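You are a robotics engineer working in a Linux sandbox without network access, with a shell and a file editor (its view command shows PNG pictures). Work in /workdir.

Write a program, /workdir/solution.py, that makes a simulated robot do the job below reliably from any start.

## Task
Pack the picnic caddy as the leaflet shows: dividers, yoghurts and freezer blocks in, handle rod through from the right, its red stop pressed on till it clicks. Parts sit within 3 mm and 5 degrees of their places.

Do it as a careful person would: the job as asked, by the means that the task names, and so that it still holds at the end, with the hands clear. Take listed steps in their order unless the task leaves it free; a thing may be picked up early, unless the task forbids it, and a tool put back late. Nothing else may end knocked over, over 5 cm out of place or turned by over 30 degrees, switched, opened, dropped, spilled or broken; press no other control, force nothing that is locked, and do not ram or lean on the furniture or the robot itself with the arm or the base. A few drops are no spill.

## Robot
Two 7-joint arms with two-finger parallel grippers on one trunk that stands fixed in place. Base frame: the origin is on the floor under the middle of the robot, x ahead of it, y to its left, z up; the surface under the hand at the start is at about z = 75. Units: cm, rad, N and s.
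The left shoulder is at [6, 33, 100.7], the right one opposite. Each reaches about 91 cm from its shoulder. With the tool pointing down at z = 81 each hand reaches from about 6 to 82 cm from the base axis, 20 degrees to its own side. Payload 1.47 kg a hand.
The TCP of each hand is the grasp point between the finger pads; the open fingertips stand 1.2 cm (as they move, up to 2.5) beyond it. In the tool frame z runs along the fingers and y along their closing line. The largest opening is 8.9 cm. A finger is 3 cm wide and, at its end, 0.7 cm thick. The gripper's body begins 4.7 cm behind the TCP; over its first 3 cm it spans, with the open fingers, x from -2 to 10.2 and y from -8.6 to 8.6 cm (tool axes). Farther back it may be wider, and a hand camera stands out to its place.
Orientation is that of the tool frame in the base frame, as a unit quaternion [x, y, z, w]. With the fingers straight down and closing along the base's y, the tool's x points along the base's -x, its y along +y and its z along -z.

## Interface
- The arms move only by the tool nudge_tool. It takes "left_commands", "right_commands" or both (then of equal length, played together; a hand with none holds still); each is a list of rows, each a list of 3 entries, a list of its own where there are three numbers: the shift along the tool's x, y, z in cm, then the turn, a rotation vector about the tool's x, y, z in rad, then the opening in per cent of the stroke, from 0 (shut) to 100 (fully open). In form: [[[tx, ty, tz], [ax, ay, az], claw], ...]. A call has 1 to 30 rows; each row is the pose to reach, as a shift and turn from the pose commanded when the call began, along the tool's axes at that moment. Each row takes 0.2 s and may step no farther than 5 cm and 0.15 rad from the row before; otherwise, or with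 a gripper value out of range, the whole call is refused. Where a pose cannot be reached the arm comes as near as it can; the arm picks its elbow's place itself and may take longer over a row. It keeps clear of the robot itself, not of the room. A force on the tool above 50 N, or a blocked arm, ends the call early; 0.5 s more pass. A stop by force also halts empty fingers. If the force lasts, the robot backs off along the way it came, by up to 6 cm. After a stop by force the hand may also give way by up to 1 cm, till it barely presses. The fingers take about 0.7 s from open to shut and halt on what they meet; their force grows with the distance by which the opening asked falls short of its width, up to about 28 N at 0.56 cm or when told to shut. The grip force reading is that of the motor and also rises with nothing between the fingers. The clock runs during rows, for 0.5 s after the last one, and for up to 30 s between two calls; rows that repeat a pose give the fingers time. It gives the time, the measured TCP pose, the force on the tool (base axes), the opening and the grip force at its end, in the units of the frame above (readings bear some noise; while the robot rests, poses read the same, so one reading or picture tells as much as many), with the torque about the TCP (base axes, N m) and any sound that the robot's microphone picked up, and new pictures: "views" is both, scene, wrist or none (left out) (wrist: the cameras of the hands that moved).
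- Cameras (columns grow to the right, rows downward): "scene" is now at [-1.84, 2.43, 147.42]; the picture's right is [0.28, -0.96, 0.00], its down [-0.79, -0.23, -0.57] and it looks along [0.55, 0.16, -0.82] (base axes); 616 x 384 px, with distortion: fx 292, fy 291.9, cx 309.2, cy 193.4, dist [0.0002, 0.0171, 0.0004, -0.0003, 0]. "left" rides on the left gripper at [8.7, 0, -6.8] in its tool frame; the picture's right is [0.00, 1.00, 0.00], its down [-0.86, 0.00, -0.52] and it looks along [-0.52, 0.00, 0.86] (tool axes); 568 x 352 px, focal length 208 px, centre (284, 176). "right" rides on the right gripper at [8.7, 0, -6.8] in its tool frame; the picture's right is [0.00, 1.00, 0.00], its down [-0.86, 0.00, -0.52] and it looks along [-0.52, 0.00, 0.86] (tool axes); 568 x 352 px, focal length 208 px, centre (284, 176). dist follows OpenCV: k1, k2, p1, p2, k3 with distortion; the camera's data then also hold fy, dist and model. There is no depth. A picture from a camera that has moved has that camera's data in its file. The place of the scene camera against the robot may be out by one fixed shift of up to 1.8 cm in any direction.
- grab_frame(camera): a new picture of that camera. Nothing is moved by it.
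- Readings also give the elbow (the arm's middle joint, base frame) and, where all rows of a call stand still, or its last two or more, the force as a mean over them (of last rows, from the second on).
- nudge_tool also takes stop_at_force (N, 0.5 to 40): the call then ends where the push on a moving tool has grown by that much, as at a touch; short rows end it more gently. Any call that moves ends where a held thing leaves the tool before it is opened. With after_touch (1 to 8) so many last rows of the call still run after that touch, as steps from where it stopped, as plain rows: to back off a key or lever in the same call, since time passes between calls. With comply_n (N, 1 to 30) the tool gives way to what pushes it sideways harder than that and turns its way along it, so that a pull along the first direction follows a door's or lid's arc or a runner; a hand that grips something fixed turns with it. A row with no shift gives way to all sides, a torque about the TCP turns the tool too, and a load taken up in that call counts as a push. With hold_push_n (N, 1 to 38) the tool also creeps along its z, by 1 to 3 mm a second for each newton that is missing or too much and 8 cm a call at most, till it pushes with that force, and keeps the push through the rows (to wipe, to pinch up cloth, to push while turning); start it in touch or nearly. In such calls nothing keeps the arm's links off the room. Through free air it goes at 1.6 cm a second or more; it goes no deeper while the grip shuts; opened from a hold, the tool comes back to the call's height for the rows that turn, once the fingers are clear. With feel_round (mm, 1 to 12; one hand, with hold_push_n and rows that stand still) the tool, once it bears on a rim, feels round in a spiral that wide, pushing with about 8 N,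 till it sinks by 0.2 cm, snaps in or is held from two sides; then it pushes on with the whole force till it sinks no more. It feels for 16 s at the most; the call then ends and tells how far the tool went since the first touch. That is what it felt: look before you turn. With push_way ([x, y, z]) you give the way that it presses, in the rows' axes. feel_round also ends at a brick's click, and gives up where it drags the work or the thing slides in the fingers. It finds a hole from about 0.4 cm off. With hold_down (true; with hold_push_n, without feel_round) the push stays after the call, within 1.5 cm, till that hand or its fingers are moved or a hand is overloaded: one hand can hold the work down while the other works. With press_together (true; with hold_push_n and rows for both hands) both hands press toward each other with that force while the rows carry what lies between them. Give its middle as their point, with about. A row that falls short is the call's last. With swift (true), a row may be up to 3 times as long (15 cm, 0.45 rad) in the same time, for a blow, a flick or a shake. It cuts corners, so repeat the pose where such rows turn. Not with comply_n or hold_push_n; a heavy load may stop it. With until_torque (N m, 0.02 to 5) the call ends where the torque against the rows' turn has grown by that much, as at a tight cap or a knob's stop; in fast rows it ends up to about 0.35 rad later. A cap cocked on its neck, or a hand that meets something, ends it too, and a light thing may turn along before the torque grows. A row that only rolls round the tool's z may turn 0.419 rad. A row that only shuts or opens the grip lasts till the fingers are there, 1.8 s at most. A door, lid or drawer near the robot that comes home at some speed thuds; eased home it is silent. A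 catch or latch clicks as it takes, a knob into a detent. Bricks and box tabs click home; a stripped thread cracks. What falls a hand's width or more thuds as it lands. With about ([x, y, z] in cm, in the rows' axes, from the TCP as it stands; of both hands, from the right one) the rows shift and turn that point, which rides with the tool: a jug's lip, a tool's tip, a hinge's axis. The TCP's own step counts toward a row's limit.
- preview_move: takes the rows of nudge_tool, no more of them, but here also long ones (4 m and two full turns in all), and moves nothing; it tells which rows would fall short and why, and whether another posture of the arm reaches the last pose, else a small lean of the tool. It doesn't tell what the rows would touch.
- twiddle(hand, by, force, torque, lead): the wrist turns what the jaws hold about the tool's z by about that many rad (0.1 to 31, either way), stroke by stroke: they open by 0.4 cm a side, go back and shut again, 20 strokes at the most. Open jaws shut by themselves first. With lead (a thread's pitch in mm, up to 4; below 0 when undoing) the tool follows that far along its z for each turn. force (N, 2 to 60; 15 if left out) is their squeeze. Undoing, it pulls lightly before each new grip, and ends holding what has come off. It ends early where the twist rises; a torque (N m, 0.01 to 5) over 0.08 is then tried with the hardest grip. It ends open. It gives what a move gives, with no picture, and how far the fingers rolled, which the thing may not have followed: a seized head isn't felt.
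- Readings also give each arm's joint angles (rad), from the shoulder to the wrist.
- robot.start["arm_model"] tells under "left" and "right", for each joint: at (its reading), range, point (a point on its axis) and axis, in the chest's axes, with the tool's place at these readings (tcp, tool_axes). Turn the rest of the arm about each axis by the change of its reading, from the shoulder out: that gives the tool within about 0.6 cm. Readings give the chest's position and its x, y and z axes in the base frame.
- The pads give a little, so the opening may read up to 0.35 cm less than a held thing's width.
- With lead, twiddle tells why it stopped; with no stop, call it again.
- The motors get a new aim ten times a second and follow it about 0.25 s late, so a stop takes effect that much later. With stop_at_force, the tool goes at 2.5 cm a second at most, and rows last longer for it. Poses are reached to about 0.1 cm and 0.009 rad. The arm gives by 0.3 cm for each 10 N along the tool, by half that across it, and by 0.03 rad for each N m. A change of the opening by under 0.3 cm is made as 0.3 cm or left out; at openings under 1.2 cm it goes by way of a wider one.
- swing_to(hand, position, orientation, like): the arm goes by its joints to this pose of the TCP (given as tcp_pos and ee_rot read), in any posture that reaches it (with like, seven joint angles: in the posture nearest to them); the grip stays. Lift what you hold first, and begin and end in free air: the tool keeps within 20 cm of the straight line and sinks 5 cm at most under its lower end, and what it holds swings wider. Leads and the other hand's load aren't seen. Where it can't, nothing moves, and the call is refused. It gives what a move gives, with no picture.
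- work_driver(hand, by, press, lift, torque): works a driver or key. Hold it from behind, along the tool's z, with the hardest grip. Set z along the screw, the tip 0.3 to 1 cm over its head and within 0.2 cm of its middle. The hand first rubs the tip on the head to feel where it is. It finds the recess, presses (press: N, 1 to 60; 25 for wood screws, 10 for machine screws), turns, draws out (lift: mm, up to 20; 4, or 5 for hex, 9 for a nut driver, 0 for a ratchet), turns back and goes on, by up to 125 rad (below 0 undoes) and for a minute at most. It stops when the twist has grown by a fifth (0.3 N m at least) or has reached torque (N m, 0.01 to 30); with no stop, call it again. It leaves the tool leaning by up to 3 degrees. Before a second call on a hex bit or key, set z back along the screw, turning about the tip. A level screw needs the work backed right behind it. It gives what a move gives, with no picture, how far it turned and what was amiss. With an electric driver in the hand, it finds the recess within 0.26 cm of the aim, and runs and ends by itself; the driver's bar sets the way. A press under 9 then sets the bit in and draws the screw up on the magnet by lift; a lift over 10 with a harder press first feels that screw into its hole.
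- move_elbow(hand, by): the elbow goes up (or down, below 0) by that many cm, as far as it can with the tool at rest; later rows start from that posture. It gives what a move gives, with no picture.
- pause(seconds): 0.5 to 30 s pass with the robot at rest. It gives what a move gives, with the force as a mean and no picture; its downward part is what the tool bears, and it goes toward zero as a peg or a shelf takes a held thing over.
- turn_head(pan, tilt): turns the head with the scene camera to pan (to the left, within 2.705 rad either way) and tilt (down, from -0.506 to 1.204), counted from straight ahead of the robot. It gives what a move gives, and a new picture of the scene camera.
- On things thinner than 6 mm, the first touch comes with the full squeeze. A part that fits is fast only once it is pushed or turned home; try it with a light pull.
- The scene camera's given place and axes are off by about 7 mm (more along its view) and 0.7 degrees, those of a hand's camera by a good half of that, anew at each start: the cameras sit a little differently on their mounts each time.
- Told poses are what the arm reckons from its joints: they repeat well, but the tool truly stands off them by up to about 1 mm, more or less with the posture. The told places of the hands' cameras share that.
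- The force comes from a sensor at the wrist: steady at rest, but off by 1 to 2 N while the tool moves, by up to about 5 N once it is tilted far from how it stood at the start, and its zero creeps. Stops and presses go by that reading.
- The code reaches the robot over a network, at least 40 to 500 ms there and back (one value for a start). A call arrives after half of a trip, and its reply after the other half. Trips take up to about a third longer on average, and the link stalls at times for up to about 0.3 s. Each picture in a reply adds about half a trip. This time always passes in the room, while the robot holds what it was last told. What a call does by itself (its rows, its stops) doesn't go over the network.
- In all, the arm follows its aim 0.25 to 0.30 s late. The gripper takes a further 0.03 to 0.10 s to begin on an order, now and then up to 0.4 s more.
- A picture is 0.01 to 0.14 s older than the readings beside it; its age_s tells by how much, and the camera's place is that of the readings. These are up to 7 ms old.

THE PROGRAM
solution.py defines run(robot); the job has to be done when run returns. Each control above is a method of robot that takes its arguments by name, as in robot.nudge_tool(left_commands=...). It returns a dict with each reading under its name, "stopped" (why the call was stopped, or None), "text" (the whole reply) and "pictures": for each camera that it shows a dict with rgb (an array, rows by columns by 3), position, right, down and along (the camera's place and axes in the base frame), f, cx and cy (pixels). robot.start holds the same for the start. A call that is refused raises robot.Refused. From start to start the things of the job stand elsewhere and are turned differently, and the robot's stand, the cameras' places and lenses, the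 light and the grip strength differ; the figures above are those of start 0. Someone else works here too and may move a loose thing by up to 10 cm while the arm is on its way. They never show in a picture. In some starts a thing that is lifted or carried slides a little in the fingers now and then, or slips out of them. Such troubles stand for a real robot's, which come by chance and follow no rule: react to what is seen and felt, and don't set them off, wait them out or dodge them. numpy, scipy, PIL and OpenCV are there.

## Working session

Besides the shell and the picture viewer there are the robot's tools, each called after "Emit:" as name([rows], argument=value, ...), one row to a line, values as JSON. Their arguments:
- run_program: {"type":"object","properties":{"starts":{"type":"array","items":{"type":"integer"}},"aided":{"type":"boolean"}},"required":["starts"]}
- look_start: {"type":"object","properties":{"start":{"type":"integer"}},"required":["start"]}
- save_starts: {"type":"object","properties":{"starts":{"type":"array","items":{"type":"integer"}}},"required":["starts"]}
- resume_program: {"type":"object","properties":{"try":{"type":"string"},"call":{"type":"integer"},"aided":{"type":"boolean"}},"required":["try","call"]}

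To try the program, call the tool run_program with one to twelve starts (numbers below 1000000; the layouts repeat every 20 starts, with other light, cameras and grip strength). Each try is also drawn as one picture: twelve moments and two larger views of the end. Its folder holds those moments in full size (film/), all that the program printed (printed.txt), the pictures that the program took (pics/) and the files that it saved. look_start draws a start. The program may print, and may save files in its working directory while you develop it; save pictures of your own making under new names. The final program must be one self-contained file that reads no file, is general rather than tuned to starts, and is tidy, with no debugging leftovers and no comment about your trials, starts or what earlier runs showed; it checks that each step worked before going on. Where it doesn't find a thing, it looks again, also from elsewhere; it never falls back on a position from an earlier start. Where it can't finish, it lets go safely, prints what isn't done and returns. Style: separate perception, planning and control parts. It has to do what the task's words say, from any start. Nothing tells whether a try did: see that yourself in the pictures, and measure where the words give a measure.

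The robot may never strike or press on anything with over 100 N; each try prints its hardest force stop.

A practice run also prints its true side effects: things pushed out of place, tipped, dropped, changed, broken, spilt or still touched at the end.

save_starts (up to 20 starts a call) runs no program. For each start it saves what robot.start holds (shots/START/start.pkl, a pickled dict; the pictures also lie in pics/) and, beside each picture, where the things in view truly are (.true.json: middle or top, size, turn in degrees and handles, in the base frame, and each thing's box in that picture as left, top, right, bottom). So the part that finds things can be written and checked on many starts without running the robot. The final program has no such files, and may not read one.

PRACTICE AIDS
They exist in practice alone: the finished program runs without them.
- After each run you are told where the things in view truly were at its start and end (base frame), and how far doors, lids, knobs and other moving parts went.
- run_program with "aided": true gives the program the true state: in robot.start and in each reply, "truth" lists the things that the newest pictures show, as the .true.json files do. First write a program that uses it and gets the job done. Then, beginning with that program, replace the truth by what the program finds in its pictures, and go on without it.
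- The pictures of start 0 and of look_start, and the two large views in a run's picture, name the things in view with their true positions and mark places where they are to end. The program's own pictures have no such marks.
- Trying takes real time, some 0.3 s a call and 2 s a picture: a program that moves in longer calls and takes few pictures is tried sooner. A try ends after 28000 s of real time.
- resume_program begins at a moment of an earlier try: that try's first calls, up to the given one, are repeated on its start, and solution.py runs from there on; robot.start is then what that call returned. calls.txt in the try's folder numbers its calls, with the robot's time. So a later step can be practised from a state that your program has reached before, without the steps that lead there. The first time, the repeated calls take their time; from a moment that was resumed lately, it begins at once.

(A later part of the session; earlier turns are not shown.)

```bash
cd /workdir; cat src/h_job.py
```

```text
# ======================================================================================
# The job
# ======================================================================================

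ATTEMPTS = 6
LEVEL, ACROSS_THE_ROD = [0, 1], [1, 2]
GOOD_FIT = 0.65


class Job:
    """The leaflet's steps. Each can be taken up again from whatever state the table is in."""

    def __init__(self, robot):
        self.table = Table()
        self.pilot = Pilot(robot, self.table)
        self.vain_looks = 0

    def steps(self):
        """Each step's name, its action, and whether it can be made up for when the packing is checked."""
        return ([('find the kit', self.survey, False), ('turn the label to the front', self.square_caddy, False)]
                + [(f'put in the {kind}', partial(self.put_divider, kind, place), False) for kind, place in DIVIDERS]
                + [(f'put in the {kind}', partial(self.put_item, kind, place), True) for kind, place in ITEMS]
                + [('put in all yoghurts and freezer blocks', self.inspect, False),
                   ('thread the rod', self.put_rod, False), ('press the stop on', self.put_stop, False)])

    def do(self):
        """Take the steps in order; gives the names of those that aren't done."""
        steps = self.steps()
        while steps and (self.attempt(*steps[0][:2]) or steps[0][2]):
            steps.pop(0)
        self.finish()
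        return [name for name, _, _ in steps]

    def attempt(self, name, step):
        for count in range(ATTEMPTS):
            try:
                if count:
                    self.recover()
                step()
                return True
            except (Trouble, self.pilot.robot.Refused) as trouble:
                print(f'{name}: {trouble}')
        return False

    def survey(self):
        pilot, table = self.pilot, self.table
        views = pilot.look('scene', *HANDS)
        for view in views:
            balance_white(view)
        for pan in (0.6, -0.6, 0.1) if self.vain_looks else ():
            views += pilot.glance(pan)
        self.vain_looks += 1
        table.sketch(views)
        views = []
        for hand, tray, shares in (('right', 1, (0.0, 0.3)), ('left', 0, (0.15, 0.65))):
            spot = table.trays[tray].pose[:3, 3]
            spots = [spot + share * (table.caddy.pose[:3, 3] - spot) for share in shares]
            views += pilot.circle(hand, *spots, self.vain_looks - 1)
            pilot.park(hand)
        table.calibrate(views, *pilot.look('scene'))
        self.vain_looks = 0

    def recover(self):
        """After trouble: see what the hands still hold, raise them, and find whatever has moved."""
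        pilot, table = self.pilot, self.table
        if not table.known:
            return
        for hand in HANDS:
            part = table.held_by(hand)
            if part is table.caddy:
                self.drop_off(hand)
            elif part and not pilot.holds(hand):
                table.forget(part, pilot.tools)
                pilot.grip(hand, release_opening(part.kind, inverse(part.pose)))
        for hand in HANDS:
            if not self.threaded(table.held_by(hand)):
                pilot.rise(hand)
        table.review(pilot.look('scene', *HANDS))
        self.search()

    def threaded(self, part):
        """Whether a part is the rod, and sticks in the right gable."""
        if not part or part.kind != 'rod':
            return False
        hole = apply(inverse(self.pilot.located(part)), (GABLE_INSIDE + 0.3, 0, HOLE_HEIGHT))
        return np.hypot(*hole[:2]) < 0.8 and ROD_TIP - 0.3 < hole[2] < ROD_END

    def search(self):
        """Look for missing parts: first where they were last seen, then all over the table."""
        pilot, table = self.pilot, self.table
        free = [hand for hand in HANDS if not table.held_by(hand)]
        for spot in table.clues + [body.pose[:3, 3] for body in (table.caddy, *table.trays)]:
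            if table.missing() and self.vain_looks < 3:
                hand = min(free, key=lambda hand: np.linalg.norm(spot - SHOULDERS[hand]))
                views = pilot.circle(hand, spot, spot, self.vain_looks)
                table.review(views)
                table.add_missing(views)
                table.add_missing(views, fallen=True)
        table.clues = []
        self.vain_looks = self.vain_looks + 1 if table.missing() else 0

    def square_caddy(self):
        pilot, table, caddy = self.pilot, self.table, self.table.caddy
        if stands_square(table):
            return
        goal = square_place(table)
        cost, way, poses = plan_turn(table, goal, 2.8)
        if cost > 2 * TOO_HARD:
            raise Trouble('no hand can turn the caddy')
        pilot.park(OTHER[way.hand])
        pilot.pick(way, 2.8)
        pilot.travel(way.hand, thinned([pilot.tools[way.hand]] + [frame @ way.grip for frame in poses], 2.0))
        pilot.set_down(caddy, goal)
        table.rest(caddy, goal)
        pilot.grip(way.hand, way.opening)
        pilot.rise(way.hand)
        views = pilot.look(way.hand, 'scene')
        table.track(views, caddy)
        table.read_label(views)
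        if not stands_square(table):
            raise Trouble('the caddy does not face the front')

    def spare(self, kind):
        if not self.table.spare(kind):
            self.search()
        if not self.table.spare(kind):
            raise Trouble(f'no {kind} was found')
        return self.table.spare(kind)

    def in_hand(self, kind):
        """The part of a kind that is held already, if any; anything else is put back."""
        for hand in HANDS:
            part = self.table.held_by(hand)
            if part and part.kind != kind:
                self.put_back(hand)
        return next(filter(holder, self.table.of_kind(kind)), None)

    def take(self, cost, way, what):
        if cost > 2 * TOO_HARD:
            raise Trouble(f'there is no way to take the {what}')
        if 'divider' not in what and what != 'stop':
            self.pilot.park(OTHER[way.hand])
        self.pilot.pick(way)
        return way.part

    def fetch(self, kind, place):
        """Get a part by its top into a hand that reaches its place; gives the part, and its pose in that place."""
        table, part = self.table, self.in_hand(kind)
        if not part:
            cost, way = plan_fetch(table, self.spare(kind), place)
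            if cost > TOO_HARD and 'divider' not in kind and way and stands(way.part.at()):
                self.set_aside(self.take(*plan_lift(table, [way.part], any_grips(kind)), kind))
                cost, way = plan_fetch(table, [way.part], place)
            part = self.take(cost, way, kind)
        if part.pose[2, 2] > -0.6:
            self.hand_over(part, place)
        return part, plan_delivery(table, part.carrier, part, place, inverse(part.pose))[1]

    def hand_over(self, part, place):
        """Pass a part that is held by its side to the other hand, which takes it by its top."""
        pilot, giver = self.pilot, part.carrier
        cost, frame, grip = plan_handover(self.table, part, place)
        if cost > TOO_HARD:
            self.set_aside(part)
            self.table.forget(part, None)
            raise Trouble(f'the {part.kind} has to be taken anew')
        pilot.park(OTHER[giver])
        pilot.fly(giver, pilot.above(giver, frame @ inverse(part.pose)))
        pilot.take_over(part, OTHER[giver], grip, 3.5)
        pilot.park(giver)

    def set_aside(self, part):
        cost, frame = plan_setting_aside(self.table, part)
        self.pilot.put_down(part, frame if cost < 2 * TOO_HARD else part.origin)

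    def put_divider(self, kind, place):
        pilot, table = self.pilot, self.table
        if table.seated(kind, place, 1):
            return
        part, place = self.fetch(kind, place)
        hand, hover = part.carrier, shift(z=WALL_TOP - FLOOR_TOP + 0.35) @ place
        pilot.fly(hand, pilot.above(hand, pilot.holding(part, place @ turn(Z, 18 * (kind == 'long divider')))))
        x = place[0, 3] + 2.0 * SIDES[hand] * (kind == 'long divider')
        pilot.watch(OTHER[hand], (x + 19 * SIDES[hand], -19, 25), (x, 0, 6))
        table.track(pilot.look(*HANDS), table.caddy, part)
        # The long divider only just fits between the gables: it goes down askew and is turned square below.
        near = shift(z=0.9) @ hover @ turn(Z, 18 * (kind == 'long divider'))
        if pilot.feel(hand, pilot.holding(part, near), 6, 0.5):
            raise Trouble('it met something over the caddy')
        if kind == 'long divider':
            pilot.align(part, near, LEVEL, 0.15, 1)
            pilot.feel(hand, pilot.holding(part, hover), 6, 0.5)
        if not any(self.slide_in(part, hover @ change, place) for change in probing(kind)[:15]):
            raise Trouble('it does not go into its grooves')
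        pilot.let_go(part)
        part.pose = place
        table.track(pilot.look(*HANDS), table.caddy, part)
        if not table.seated(kind, place, 1):
            raise Trouble('it does not sit in its place')

    def slide_in(self, part, aim, place):
        """Lower a divider from a pose over its grooves; if it meets something, raise it again and tell so."""
        pilot, hand = self.pilot, part.carrier
        pilot.align(part, aim, LEVEL, 0.05, 3)
        top, floor = pilot.tools[hand], pilot.holding(part, place)[2, 3]
        bottom = moved(top, (floor - 0.4 - top[2, 3]) * Z)
        if not pilot.feel(hand, moved(top, -0.95 * Z), 3, 0.08):
            pilot.feel(hand, bottom, 5, 0.17)
        if 0.3 < pilot.tools[hand][2, 3] - floor < 2.0:
            pilot.feel(hand, bottom, 12, 0.12)
        if pilot.tools[hand][2, 3] - floor < 0.3:
            return True
        pilot.go(hand, top, 0.5)
        return False

    def put_item(self, kind, place):
        pilot, table = self.pilot, self.table
        if not table.seated(kind, place, 4):
            part, place = self.fetch(kind, place)
            hand, before = part.carrier, part.pose
            pilot.fly(hand, pilot.above(hand, pilot.holding(part, place)))
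            astray = table.confirm(pilot.look(hand), table.caddy, part)
            ends = [part.shape.low * Z, part.shape.high * Z]
            if not astray and np.abs(apply(before, ends) - apply(part.pose, ends)).max() < 0.3:
                part.pose = before
            else:
                pilot.watch(OTHER[hand], place[:3, 3] + (19 * SIDES[hand], -19, 22), place[:3, 3] + 11 * Z)
                table.track(pilot.look(*HANDS), table.caddy, part)
                pilot.go(hand, pilot.above(hand, pilot.holding(part, place)))
            self.stand_in(part, place)
        for _ in range(3):
            if table.seated(kind, place, GOOD_FIT):
                return
            part = table.seated(kind, place, 4)
            if not part:
                raise Trouble('it does not stand in its compartment')
            place = min((place @ turn(Z, yaw) for yaw in spins(kind)), key=lambda option: gap(option, part.pose)[1])
            pilot.pick(plan_pick(table, [part], [table.caddy.pose @ place])[1], 0.6)
            self.stand_in(part, place)
        if not table.seated(kind, place, 1):
            raise Trouble('it does not stand in the middle of its compartment')

    def stand_in(self, part, place):
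        pilot, hand = self.pilot, part.carrier
        pilot.set_down(part, self.table.caddy.pose @ place)
        pilot.let_go(part)
        self.table.track(pilot.look(hand), self.table.caddy, part)

    def inspect(self):
        """Look at the packed caddy from all sides, and put right whatever is off its place."""
        pilot, table = self.pilot, self.table
        middle = table.caddy.pose[:3, 3]
        hand = min(HANDS, key=lambda hand: np.linalg.norm(middle - SHOULDERS[hand]))
        for _ in range(3):
            pilot.park(OTHER[hand])
            table.review(pilot.circle(hand, middle, middle))
            if all(table.seated(kind, place, GOOD_FIT) for kind, place in ITEMS):
                return
            for kind, place in ITEMS:
                self.put_item(kind, place)

    def put_rod(self):
        """The right hand starts the rod; the left takes it on between the gables and brings it home."""
        pilot, table, caddy = self.pilot, self.table, self.table.caddy
        if table.seated('rod', ROD_HOME, 1.3):
            return
        rod = self.in_hand('rod') or (table.of_kind('rod') or self.spare('rod'))[0]
        if self.threaded(rod) and not holder(rod):
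            choices = {'left': rod_grips('left', (ROD_TIP + 4.5, -6.5)), 'right': rod_grips('right', (5.5, 8, 10.3))}
            pilot.pick(plan_lift(table, [rod], choices)[1], 0)
        if not self.threaded(rod):
            self.fetch_rod(rod)
            pilot.fly('right', pilot.holding(rod, rod_place(CADDY_HALF_LENGTH + 3)))
            pilot.watch('left', (11, -18, 28), (15, 0, 13))
            self.thread(rod, CADDY_HALF_LENGTH, CADDY_HALF_LENGTH - 3)
        if rod.carrier == 'right':
            pilot.align(rod, rod_place(self.tip(rod)), ACROSS_THE_ROD, 0.15, 1)
            onward = rod_place(CADDY_HALF_LENGTH + 2.7 + ROD_TIP - inverse(rod.pose)[2, 3])
            grip = rod_grip('left', ROD_TIP + 4.5)
            pilot.fly('left', pilot.above('left', caddy.pose @ shift(-4, 0, 4) @ onward @ grip))
            pilot.feel('right', pilot.holding(rod, onward), 9, 0.5)
            pilot.take_over(rod, 'left', grip)
        pilot.watch('right', (12, -21, 24), (-5, 0, 12))
        self.thread(rod, -GABLE_INSIDE, ROD_HOME[0, 3] + ROD_TIP - 0.5)
        pilot.let_go(rod, WIDTHS['rod'] + 1.5)
        table.track(pilot.look(*HANDS), caddy, rod)
        if not table.seated('rod', ROD_HOME, 1.3):
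            raise Trouble('it is not all the way in')

    def fetch_rod(self, rod):
        """Get the rod into the right hand, by way of the left one if need be."""
        pilot, table = self.pilot, self.table
        if not holder(rod):
            choices = {'right': rod_grips('right', (5.5, 7.5, 3.5, 10)), 'left': rod_grips('left', (-4.5, -6.5, -2, 0))}
            choices['left'] = [(cost + 0.3, grip) for cost, grip in choices['left']]
            self.take(*plan_lift(table, [rod], choices), 'rod')
        if rod.carrier == 'left':
            meeting = pose(meeting_point(table), table.caddy.pose @ turn(Y, 90))
            pilot.fly('left', pilot.above('left', meeting @ inverse(rod.pose)))
            pilot.take_over(rod, 'right', rod_grip('right', ROD_NECK - 1.8))

    def tip(self, rod):
        return apply(self.pilot.located(rod), ROD_TIP * Z)[0]

    def thread(self, rod, face, end):
        """Bring the rod's tip through the hole in a gable's face, toward an end; both are given by their x."""
        pilot, hand = self.pilot, rod.carrier
        for _ in range(4):
            pilot.align(rod, rod_place(face + 0.6), ACROSS_THE_ROD, 0.1, 4)
            pilot.feel(hand, pilot.holding(rod, rod_place(end)), 5, 0.17)
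            if self.tip(rod) < end + 0.9:
                return
            pilot.go(hand, pilot.holding(rod, rod_place(face + 0.6)), 0.5)
        raise Trouble('its tip does not go through the hole')

    def put_stop(self):
        """The left hand sets the stop on the rod's tip and presses it on; the right backs the rod."""
        pilot, table = self.pilot, self.table
        stop = table.seated('stop', STOP_HOME, 4) or self.fetch_stop()
        if holder(stop):
            pilot.fly('left', pilot.holding(stop, stop_place(4)))
            pilot.watch('right', (-3, -20, 23), (-14, 0, 13))
            pilot.align(stop, stop_place(2.5), ACROSS_THE_ROD, 0.1, 3)
        self.bear_on('right', table.of_kind('rod')[0].pose[0, 3] + ROD_END)
        if holder(stop):
            self.start_stop(stop)
        self.bear_on('left', stop.shape.high[2] - stop.pose[0, 3])
        self.press()

    def fetch_stop(self):
        stop = self.in_hand('stop')
        if not stop:
            stop = self.take(*plan_lift(self.table, self.spare('stop'), {'left': stop_grips()}), 'stop')
            stop.pose = spun(stop.pose, -Z)
        return stop

    def start_stop(self, stop):
        """Slide the stop over the rod's tip, up to its catch, and leave it there."""
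        pilot = self.pilot
        for _ in range(4):
            pilot.align(stop, stop_place(1.6), ACROSS_THE_ROD, 0.06, 3)
            met = pilot.feel('left', pilot.holding(stop, stop_place(-1.2)), 6, 0.12)
            if met and pilot.located(stop)[0, 3] > STOP_HOME[0, 3] - 0.45:
                pilot.let_go(stop, WIDTHS['stop'] + 1.5, -4 * self.table.caddy.pose[:3, 0] + 2 * Z)
                stop.pose = STOP_HOME
                return
            pilot.go('left', pilot.holding(stop, stop_place(1.6)), 0.5)
        raise Trouble('it does not go onto the rod')

    def bear_on(self, hand, distance):
        """Set the side of the shut fingers against the end of the handle that is this far from the middle."""
        pilot, side = self.pilot, -SIDES[hand]
        touch = self.table.caddy.pose @ pointing((side * (distance + PAD_HALF_WIDTH), 0, HOLE_HEIGHT + 1.0), 90 + 90 * side)
        pilot.grip(hand, 0)
        pilot.fly(hand, touch @ shift(1.5))
        if not pilot.feel(hand, touch @ shift(-0.8), 2.5, 0.1):
            raise Trouble(f'the {hand} hand does not meet the end of the handle')

    def press(self):
        """Press stop and rod together between the hands till the stop clicks."""
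        pilot, way = self.pilot, 0.0
        pilot.clicked = False
        while not pilot.clicked and way < 3.5 and max(np.linalg.norm(pilot.force(hand)) for hand in HANDS) < 41:
            if pilot.advance_both(0.15):
                way = 0.0
                break
            way += 0.15
        pilot.advance_both(-way - 1.2)
        if not pilot.clicked:
            raise Trouble('it did not click')

    def finish(self):
        """Put down whatever is still held, and take the hands away."""
        for action, hand in product((self.put_back, self.drop_off, self.withdraw), HANDS):
            try:
                action(hand)
            except (Trouble, self.pilot.robot.Refused) as trouble:
                print(f'clearing up: {trouble}')

    def put_back(self, hand):
        pilot, part = self.pilot, self.table.held_by(hand)
        if part and pilot.holds(hand) and not self.threaded(part):
            pilot.put_down(part, part.origin)

    def drop_off(self, hand):
        """Lower what could not be put back till something bears it, and let go."""
        pilot, part = self.pilot, self.table.held_by(hand)
        if part:
            if pilot.holds(hand):
                pilot.feel(hand, moved(pilot.tools[hand], (TABLE_TOP - pilot.tools[hand][2, 3]) * Z), 4, 0.3)
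            pilot.let_go(part)

    def withdraw(self, hand):
        if self.table.trays and not self.table.held_by(hand):
            self.pilot.park(hand)


def run(robot):
    undone = Job(robot).do()
    print('Not done: ' + '; '.join(undone) if undone else 'The caddy is packed.')
```

```bash
cd /workdir; sed -n 150,200p runs/021_start5/notes.txt | cut -c1-240; cat src/e_plan.py
```

```text
307 839   feel right 4 True short [ 0.01 -0.03  1.06] [ 0.3  0.1 -0.6]
307 839   rest orange yoghurt in caddy [ 8.52 -2.84  5.6 ] [-0. -0.  1.] 0.74
310 842   see r | caddy s0.96 d0.17/0.1 err[-0.02  0.17  0.06] tilt 0 | orange yoghurt s0.75 d0.07/0.0 err[-0.05  0.02  0.07] tilt 0
310 842 STEP put in all yoghurts and freezer blocks
321 871   see l+l+l+l | caddy s0.96 d0.22/0.4 err[ 0.05 -0.03  0.01] tilt 0
321 871   see l+l+l+l | orange yoghurt s0.92 d0.22/0.0 err[ 0.08 -0.    0.02] tilt 0 | orange yoghurt s0.92 d0.06/0.1 err[ 0.11 -0.06 -0.02] tilt 0 | orange yoghurt s0.90 d0.33/0.1 err[ 0.1  -0.01 -0.  ] tilt 0 | grape yoghurt s0.91 d0.41/0
325 890   see l | caddy s0.98 d0.02/0.2 err[ 0.06 -0.05  0.01] tilt 0 | freezer block s0.91 d0.05/0.6 err[ 0.06  0.01 -0.02] tilt 0
327 895   feel left 7 True short [ 0.11 -0.06  1.18] [-0.2  0.5  0.9]
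327 895 PRINT put in all yoghurts and freezer blocks: the fingers met something on their way to the freezer block
327 895 RECOVER
331 897   see s+l+r | caddy s0.95 d0.04/0.1 err[ 0.02 -0.05  0.02] tilt 0
331 897   see s+l+r | orange yoghurt s0.89 d0.04/0.0 err[0.04 0.01 0.03] tilt 0 | orange yoghurt s0.96 d0.07/0.0 err[ 0.08 -0.01 -0.02] tilt 0 | orange yoghurt s0.98 d0.20/0.0 err[ 0.08 -0.05 -0.  ] tilt 0 | grape yoghurt s0.92 d0.04/0.0 er
342 928   see r+r+r+r | caddy s0.97 d0.09/0.1 err[-0.04  0.01  0.03] tilt 0
342 928   see r+r+r+r | orange yoghurt s0.90 d0.04/0.0 err[-0.01  0.05  0.06] tilt 0 | orange yoghurt s0.88 d0.07/0.0 err[ 0.01 -0.01  0.03] tilt 0 | orange yoghurt s0.91 d0.02/0.1 err[-0.01  0.01  0.03] tilt 0 | grape yoghurt s0.95 d0.05/0
349 951   see l | caddy s0.98 d0.11/0.1 err[ 0.04 -0.06  0.02] tilt 0 | freezer block s0.97 d0.05/0.1 err[ 0.03 -0.01  0.01] tilt 0
351 955   feel left 7 True short [ 0.11 -0.08  3.04] [-0.2  0.5  0.2]
351 955 PRINT put in all yoghurts and freezer blocks: the fingers met something on their way to the freezer block
351 955 RECOVER
355 957   see s+l+r | caddy s0.97 d0.03/0.1 err[ 0.04 -0.03  0.01] tilt 0
355 957   see s+l+r | orange yoghurt s0.91 d0.03/0.0 err[0.05 0.03 0.04] tilt 0 | orange yoghurt s0.97 d0.05/0.0 err[ 0.08 -0.   -0.01] tilt 0 | orange yoghurt s0.92 d0.02/0.0 err[ 0.1  -0.02  0.01] tilt 0 | grape yoghurt s0.88 d0.01/0.0 er
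367 990   see r+r+r+r | caddy s0.97 d0.09/0.1 err[-0.04  0.    0.02] tilt 0
367 990   see r+r+r+r | orange yoghurt s0.89 d0.03/0.0 err[-0.02  0.05  0.07] tilt 0 | orange yoghurt s0.87 d0.06/0.0 err[ 0.02 -0.02  0.04] tilt 0 | orange yoghurt s0.94 d0.02/0.1 err[-0.    0.    0.04] tilt 0 | grape yoghurt s0.91 d0.03/0
374 1011   see l | caddy s0.98 d0.10/0.1 err[ 0.03 -0.07  0.  ] tilt 0 | freezer block s0.89 d0.03/0.4 err[ 0.03 -0.04  0.02] tilt 0
376 1016   feel left 7 True short [ 0.04 -0.07  3.03] [-0.3  0.7  0.5]
376 1016 PRINT put in all yoghurts and freezer blocks: the fingers met something on their way to the freezer block
376 1016 RECOVER
380 1017   see s+l+r | caddy s0.97 d0.04/0.1 err[ 0.02 -0.04 -0.01] tilt 0
380 1017   see s+l+r | orange yoghurt s0.90 d0.04/0.0 err[0.03 0.01 0.04] tilt 0 | orange yoghurt s0.93 d0.05/0.0 err[ 0.08 -0.02  0.01] tilt 0 | orange yoghurt s0.92 d0.04/0.0 err[ 0.03 -0.04  0.01] tilt 0 | grape yoghurt s0.90 d0.02/0.0 e
391 1049   see r+r+r+r | caddy s0.97 d0.09/0.1 err[-0.05  0.01  0.01] tilt 0
391 1049   see r+r+r+r | orange yoghurt s0.90 d0.04/0.0 err[-0.02  0.06  0.08] tilt 0 | orange yoghurt s0.86 d0.06/0.0 err[ 0.01 -0.02  0.05] tilt 0 | orange yoghurt s0.95 d0.02/0.0 err[-0.06  0.    0.05] tilt 0 | grape yoghurt s0.94 d0.03/
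398 1072   see l | caddy s0.95 d0.11/0.1 err[ 0.03 -0.07 -0.01] tilt 0 | freezer block s0.97 d0.05/0.5 err[ 0.01 -0.03  0.03] tilt 0
400 1076   feel left 7 True short [ 0.01 -0.02  3.  ] [-0.4  0.6  0.9]
400 1076 PRINT put in all yoghurts and freezer blocks: the fingers met something on their way to the freezer block
400 1076 RECOVER
404 1078   see s+l+r | caddy s0.96 d0.03/0.1 err[ 0.02 -0.05 -0.02] tilt 0
404 1078   see s+l+r | orange yoghurt s0.89 d0.05/0.0 err[0.02 0.01 0.04] tilt 0 | orange yoghurt s0.94 d0.05/0.0 err[ 0.06 -0.03  0.01] tilt 0 | orange yoghurt s0.95 d0.00/0.0 err[ 0.01 -0.06  0.02] tilt 0 | grape yoghurt s0.91 d0.01/0.0 e
415 1110   see r+r+r+r | caddy s0.97 d0.08/0.1 err[-0.04 -0.    0.  ] tilt 0
415 1110   see r+r+r+r | orange yoghurt s0.92 d0.05/0.0 err[-0.01  0.05  0.08] tilt 0 | orange yoghurt s0.87 d0.06/0.0 err[ 0.02 -0.03  0.06] tilt 0 | orange yoghurt s0.94 d0.02/0.0 err[-0.05 -0.02  0.05] tilt 0 | grape yoghurt s0.95 d0.02/
422 1131   see l | caddy s0.99 d0.12/0.1 err[ 0.05 -0.08 -0.02] tilt 0 | freezer block s0.94 d0.03/0.5 err[ 0.03 -0.06  0.02] tilt 0
424 1136   feel left 7 True short [ 0.08 -0.01  2.96] [-0.2  0.5  0.3]
424 1136 PRINT put in all yoghurts and freezer blocks: the fingers met something on their way to the freezer block
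424 1136 RECOVER
428 1138   see s+l+r | caddy s0.96 d0.04/0.1 err[ 0.03 -0.05 -0.03] tilt 0
428 1138   see s+l+r | orange yoghurt s0.93 d0.04/0.0 err[0.03 0.02 0.05] tilt 0 | orange yoghurt s0.94 d0.06/0.0 err[ 0.07 -0.02  0.01] tilt 0 | orange yoghurt s0.96 d0.02/0.0 err[ 0.02 -0.05  0.03] tilt 0 | grape yoghurt s0.93 d0.02/0.0 e
439 1170   see r+r+r+r | caddy s0.96 d0.11/0.1 err[-0.06  0.01 -0.01] tilt 0
439 1170   see r+r+r+r | orange yoghurt s0.90 d0.05/0.0 err[-0.03  0.06  0.09] tilt 0 | orange yoghurt s0.89 d0.06/0.0 err[ 0.01 -0.02  0.07] tilt 0 | orange yoghurt s0.96 d0.02/0.0 err[-0.07  0.    0.06] tilt 0 | grape yoghurt s0.96 d0.02/
446 1191   see l | caddy s0.95 d0.15/0.1 err[ 0.03 -0.1  -0.03] tilt 0 | freezer block s0.94 d0.03/0.5 err[ 0.01 -0.08  0.04] tilt 0
448 1196   feel left 7 True short [0.14 0.04 2.98] [-0.7  0.5  0.3]
448 1196 PRINT put in all yoghurts and freezer blocks: the fingers met something on their way to the freezer block
450 1202 PRINT Not done: put in all yoghurts and freezer blocks


# ======================================================================================
# Planning: reach, clearance and paths
# ======================================================================================

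SHOULDERS = {'left': np.array([6, 33, 100.7]), 'right': np.array([6, -33, 100.7])}
SIDES = {'left': 1, 'right': -1}
OTHER = {'left': 'right', 'right': 'left'}
UPPER_ARM, FOREARM, FOREARM_BEND, WRIST_OFFSET, WRIST_LENGTH = 29.8, 35.1, 0.222, 7.6, 24.7
TABLE_HALF_LENGTH = 62
TOOL_DOWN = pose(matrix=np.diag([-1.0, 1, -1]))


def pointing(position, yaw, pitch=0.0):
    """A tool pose that points down; its camera looks toward yaw, raised by pitch."""
    return shift(*position) @ turn(Z, yaw) @ turn(Y, -pitch) @ TOOL_DOWN


def lean_and_yaw(tool):
    lean = unit(np.cross(-Z, tool[:3, 2])) * np.radians(angle_between(-Z, tool[:3, 2]))
    return lean, yaw_of(rotation(-lean) @ (tool @ TOOL_DOWN)[:3, :3])


def posture(hand, tool):
    """The wrist, the elbow and the last joint's angle, with the elbow on top."""
    along, shoulder = tool[:3, 2], SHOULDERS[hand]
    wrist = flange = tool[:3, 3] - WRIST_LENGTH * along - shoulder
    for _ in range(4):
        stretch, normal = np.linalg.norm(wrist), unit(np.cross(Z, wrist))
        cosine = (stretch ** 2 + FOREARM ** 2 - UPPER_ARM ** 2) / (2 * stretch * FOREARM)
        from_elbow = rotation(normal * np.arccos(np.clip(cosine, -1, 1))) @ unit(wrist)
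        hinge = np.cross(rotation(normal * FOREARM_BEND) @ from_elbow, along)
        hinge = unit(np.sign(hinge @ normal) * hinge + 0.3 * (normal - (normal @ along) * along))
        wrist = flange - WRIST_OFFSET * np.cross(along, hinge)
    roll = SIDES[hand] * np.degrees(np.arctan2(hinge @ tool[:3, 0], -hinge @ tool[:3, 1]))
    return shoulder + wrist, shoulder + wrist - FOREARM * from_elbow, float(roll)


def strain(hand, tool):
    """0 where the arm holds this pose with ease, 1 at the limit of what it should be asked."""
    wrist, _, roll = posture(hand, tool)
    stretch, overhang = np.linalg.norm(wrist - SHOULDERS[hand]), np.linalg.norm((wrist - SHOULDERS[hand])[:2])
    return max(0.0, (stretch - 58) / 5.3, (26 - stretch) / 10, (14 - overhang) / 10, (abs(roll) - 125) / 35)


def bearing(hand, spot):
    return float(np.degrees(np.arctan2(*(np.asarray(spot) - SHOULDERS[hand])[1::-1])))


def within_reach(hand, tool):
    """The pose, drawn in toward the shoulder as far as the arm needs."""
    inward = unit((SHOULDERS[hand] - tool[:3, 3]) * [1, 1, 0])
    options = [moved(tool, way * inward) for way in range(0, 40, 2)]
    return next((option for option in options if strain(hand, option) < 0.75), tool)


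def parking_spot(table, hand, aside):
    """A spot over a hand's own side; where the table ends, it goes back toward the robot instead."""
    x, y, _ = table.trays[HANDS.index(hand)].pose[:3, 3]
    spot = np.array([np.clip(x, 40, 48), SIDES[hand] * max(abs(y) + 8, 35 + aside), TABLE_TOP + 29])
    beyond = max(0.0, abs(apply(inverse(table.frame), spot)[0]) - TABLE_HALF_LENGTH)
    return spot - [min(beyond, 10), SIDES[hand] * beyond, 0]


def limbs(hand, tool, opening, elbow=None):
    """Balls, as rows of x, y, z and radius, that enclose a gripper and its forearm."""
    wrist, planned_elbow, _ = posture(hand, tool)
    elbow = planned_elbow if elbow is None else elbow
    balls = [(8.5, 0, -7.7, 2.9), (4.5, 0, -10, 2), (-1, 0, -10, 5), (0, 0, -17, 5), (0, 0, -WRIST_LENGTH, 5.5)]
    for side in (-1, 1):
        balls += [(0, side * (opening / 2 + 0.3), 0.5, 2.2), (0, side * (2.6 + 0.33 * opening), -5.5, 3.2)]
    balls = np.array(balls)
    balls[:, :3] = apply(tool, balls[:, :3])
    return np.vstack([balls, np.c_[np.linspace(wrist, elbow, 6), np.full(6, 6.0)]])


def gap_between(balls, others):
    distances = np.linalg.norm(balls[:, None, :3] - others[:, :3], axis=2)
    return float((distances - balls[:, 3:] - others[:, 3]).min())


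def extent(hand, tools, opening, bodies):
    """Points in the tool frame of a gripper and of whatever it holds."""
    held = [apply(inverse(tools[hand]) @ body.at(tools), body.shape.skeleton)
            for body in bodies if holder(body) == hand]
    return np.vstack([gripper_shape(round(opening, 1)).skeleton, *held])


def separation(a, b, relative, limit):
    """The gap between two shapes, counted up to a limit; relative is the first one's pose in the other's frame."""
    least = limit
    for shape, other, transform in ((a, b, relative), (b, a, inverse(relative))):
        points = apply(transform, shape.skeleton)
        points = points[((points > other.low - limit) & (points < other.high + limit)).all(1)]
        if len(points):
            least = min(least, float(other.depth(points).min()))
    return least


def clearance(shape, frame, obstacles, limit=1.5):
    """The gap between a shape at a pose and some resting bodies, counted up to a limit."""
    return min(separation(shape, body.shape, inverse(body.at()) @ frame, limit) for body in obstacles)


def upward(tool):
    """The most nearly upward direction in which the pads can slide off what lies between them."""
    return unit(Z - tool[2, 1] * tool[:3, 1])


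def room_for(tool, opening, obstacles):
    """The gripper's least gap from the obstacles and the table, on its way down to a pose."""
    shape = gripper_shape(round(opening, 1))
    above_table = apply(tool, shape.skeleton)[:, 2].min() - TABLE_TOP
    return min(above_table, *(clearance(shape, moved(tool, rise * upward(tool)), obstacles) for rise in (0, 1.5, 3.5, 6)))


class Skyline:
    """The height that a hand and its load have to keep over each spot of the table."""

    CELL, CORNER, SIZE = 0.5, np.array([-20.0, -110.0]), (280, 440)
    SIDEWAYS, ABOVE = 2.0, 1.8
    LEAST = TABLE_TOP + 10.3  # a yoghurt may have been put anywhere

    def __init__(self, table):
        solids = [apply(body.at(), corners) for body in table.obstacles() for corners in body.shape.corners]
        heights = np.zeros(self.SIZE, 'f4')
        for corners in sorted(solids, key=lambda corners: corners[:, 2].max()):
            outline = cv2.convexHull(self.cells(corners)[:, ::-1].astype(np.int32))
            cv2.fillConvexPoly(heights, outline, float(corners[:, 2].max()))
        width = 2 * round(self.SIDEWAYS / self.CELL) + 1
        disc = cv2.getStructuringElement(cv2.MORPH_ELLIPSE, (width, width))
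        self.heights = np.maximum(cv2.dilate(heights, disc), self.LEAST) + self.ABOVE

    def cells(self, points):
        cells = np.round((np.asarray(points)[..., :2] - self.CORNER) / self.CELL).astype(int)
        return np.clip(cells, 0, np.array(self.SIZE) - 1)

    def lack(self, points):
        """By how much the points would have to rise to be clear."""
        return float((self.heights[tuple(self.cells(points).T)] - points[:, 2]).max())


def line(start, goal, step, turning=None):
    """Poses from one to another; turning is roughly the change of yaw, if it isn't the least."""
    (lean0, yaw0), (lean1, yaw1) = lean_and_yaw(start), lean_and_yaw(goal)
    sweep = wrap(yaw1 - yaw0) if turning is None else turning + wrap(yaw1 - yaw0 - turning)
    way = goal[:3, 3] - start[:3, 3]
    count = max(np.linalg.norm(way) / step, (np.radians(abs(sweep)) + np.linalg.norm(lean1 - lean0)) / 0.135)
    return [pose(start[:3, 3] + t * way, rotation(lean0 + t * (lean1 - lean0))) @ turn(Z, yaw0 + t * sweep) @ TOOL_DOWN
            for t in np.linspace(0, 1, max(1, int(np.ceil(count))) + 1)[1:]]


def flight(start, goal, turning, points, skyline, bulge, step=4.0):
    """Poses from start to goal: straight up, across above the skyline, and straight down.

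    The way across is bent by the bulge.
    """
    across = [start] + line(start, goal, 2.0, turning)
    across = [moved(frame, bulge * np.sin(phase)) for frame, phase in zip(across, np.linspace(0, np.pi, len(across)))]
    heights = np.array([frame[2, 3] + max(0.0, skyline.lack(apply(frame, points))) for frame in across])
    for _ in heights:
        heights[1:-1] = np.maximum(heights[1:-1], np.maximum(heights[2:], heights[:-2]) - 2.0)
    heights = np.minimum(np.maximum.accumulate(heights), np.maximum.accumulate(heights[::-1])[::-1])
    across = [moved(frame, (height - frame[2, 3]) * Z) for frame, height in zip(across, heights)]
    corners = [across[0], across[0], *across[1:], across[-1], goal]
    poses = [start]
    for corner in corners:
        poses += line(poses[-1], corner, step)
    return thinned(poses, step)


def thinned(poses, step):
    """Drop poses that the rows can skip; a repeated pose stays, as a rest at a corner."""
    result = [poses[0]]
    for here, after in zip(poses[1:], poses[2:]):
        distance, angle = gap(result[-1], after)
        if distance > step + 0.2 or angle > 7.8 or min(gap(here, after)[0], gap(here, result[-1])[0]) < 1e-6:
            result.append(here)
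    return result[1:] + [poses[-1]]


def outlooks(eye, target):
    """Tool poses, each with a cost, whose camera sits near the eye and has the target below the fingers."""
    ahead = np.array([-np.sin(0.42), 0, np.cos(0.42)])
    for swing, stretch, rise in product((0, 12, -12, 30, -30), (1, 1.25, 0.8), (0, 5)):
        sight = apply(turn(Z, swing), target - eye) * stretch - rise * Z
        for twist in (0, 20, -20, 40, -40, 60, -60):
            tool = pointing((0, 0, 0), np.degrees(np.arctan2(sight[1], sight[0])) + twist,
                            angle_between(-Z, sight) - np.degrees(0.42))
            aim = tool[:3, :3] @ ahead
            tool = turn(unit(np.cross(aim, sight)), max(0.0, angle_between(aim, sight) - 15)) @ tool
            cost = abs(twist) / 100 + abs(swing) / 60 + abs(stretch - 1) + rise / 25
            yield cost, moved(tool, target - sight - apply(tool, CAMERA_PLACE))
```

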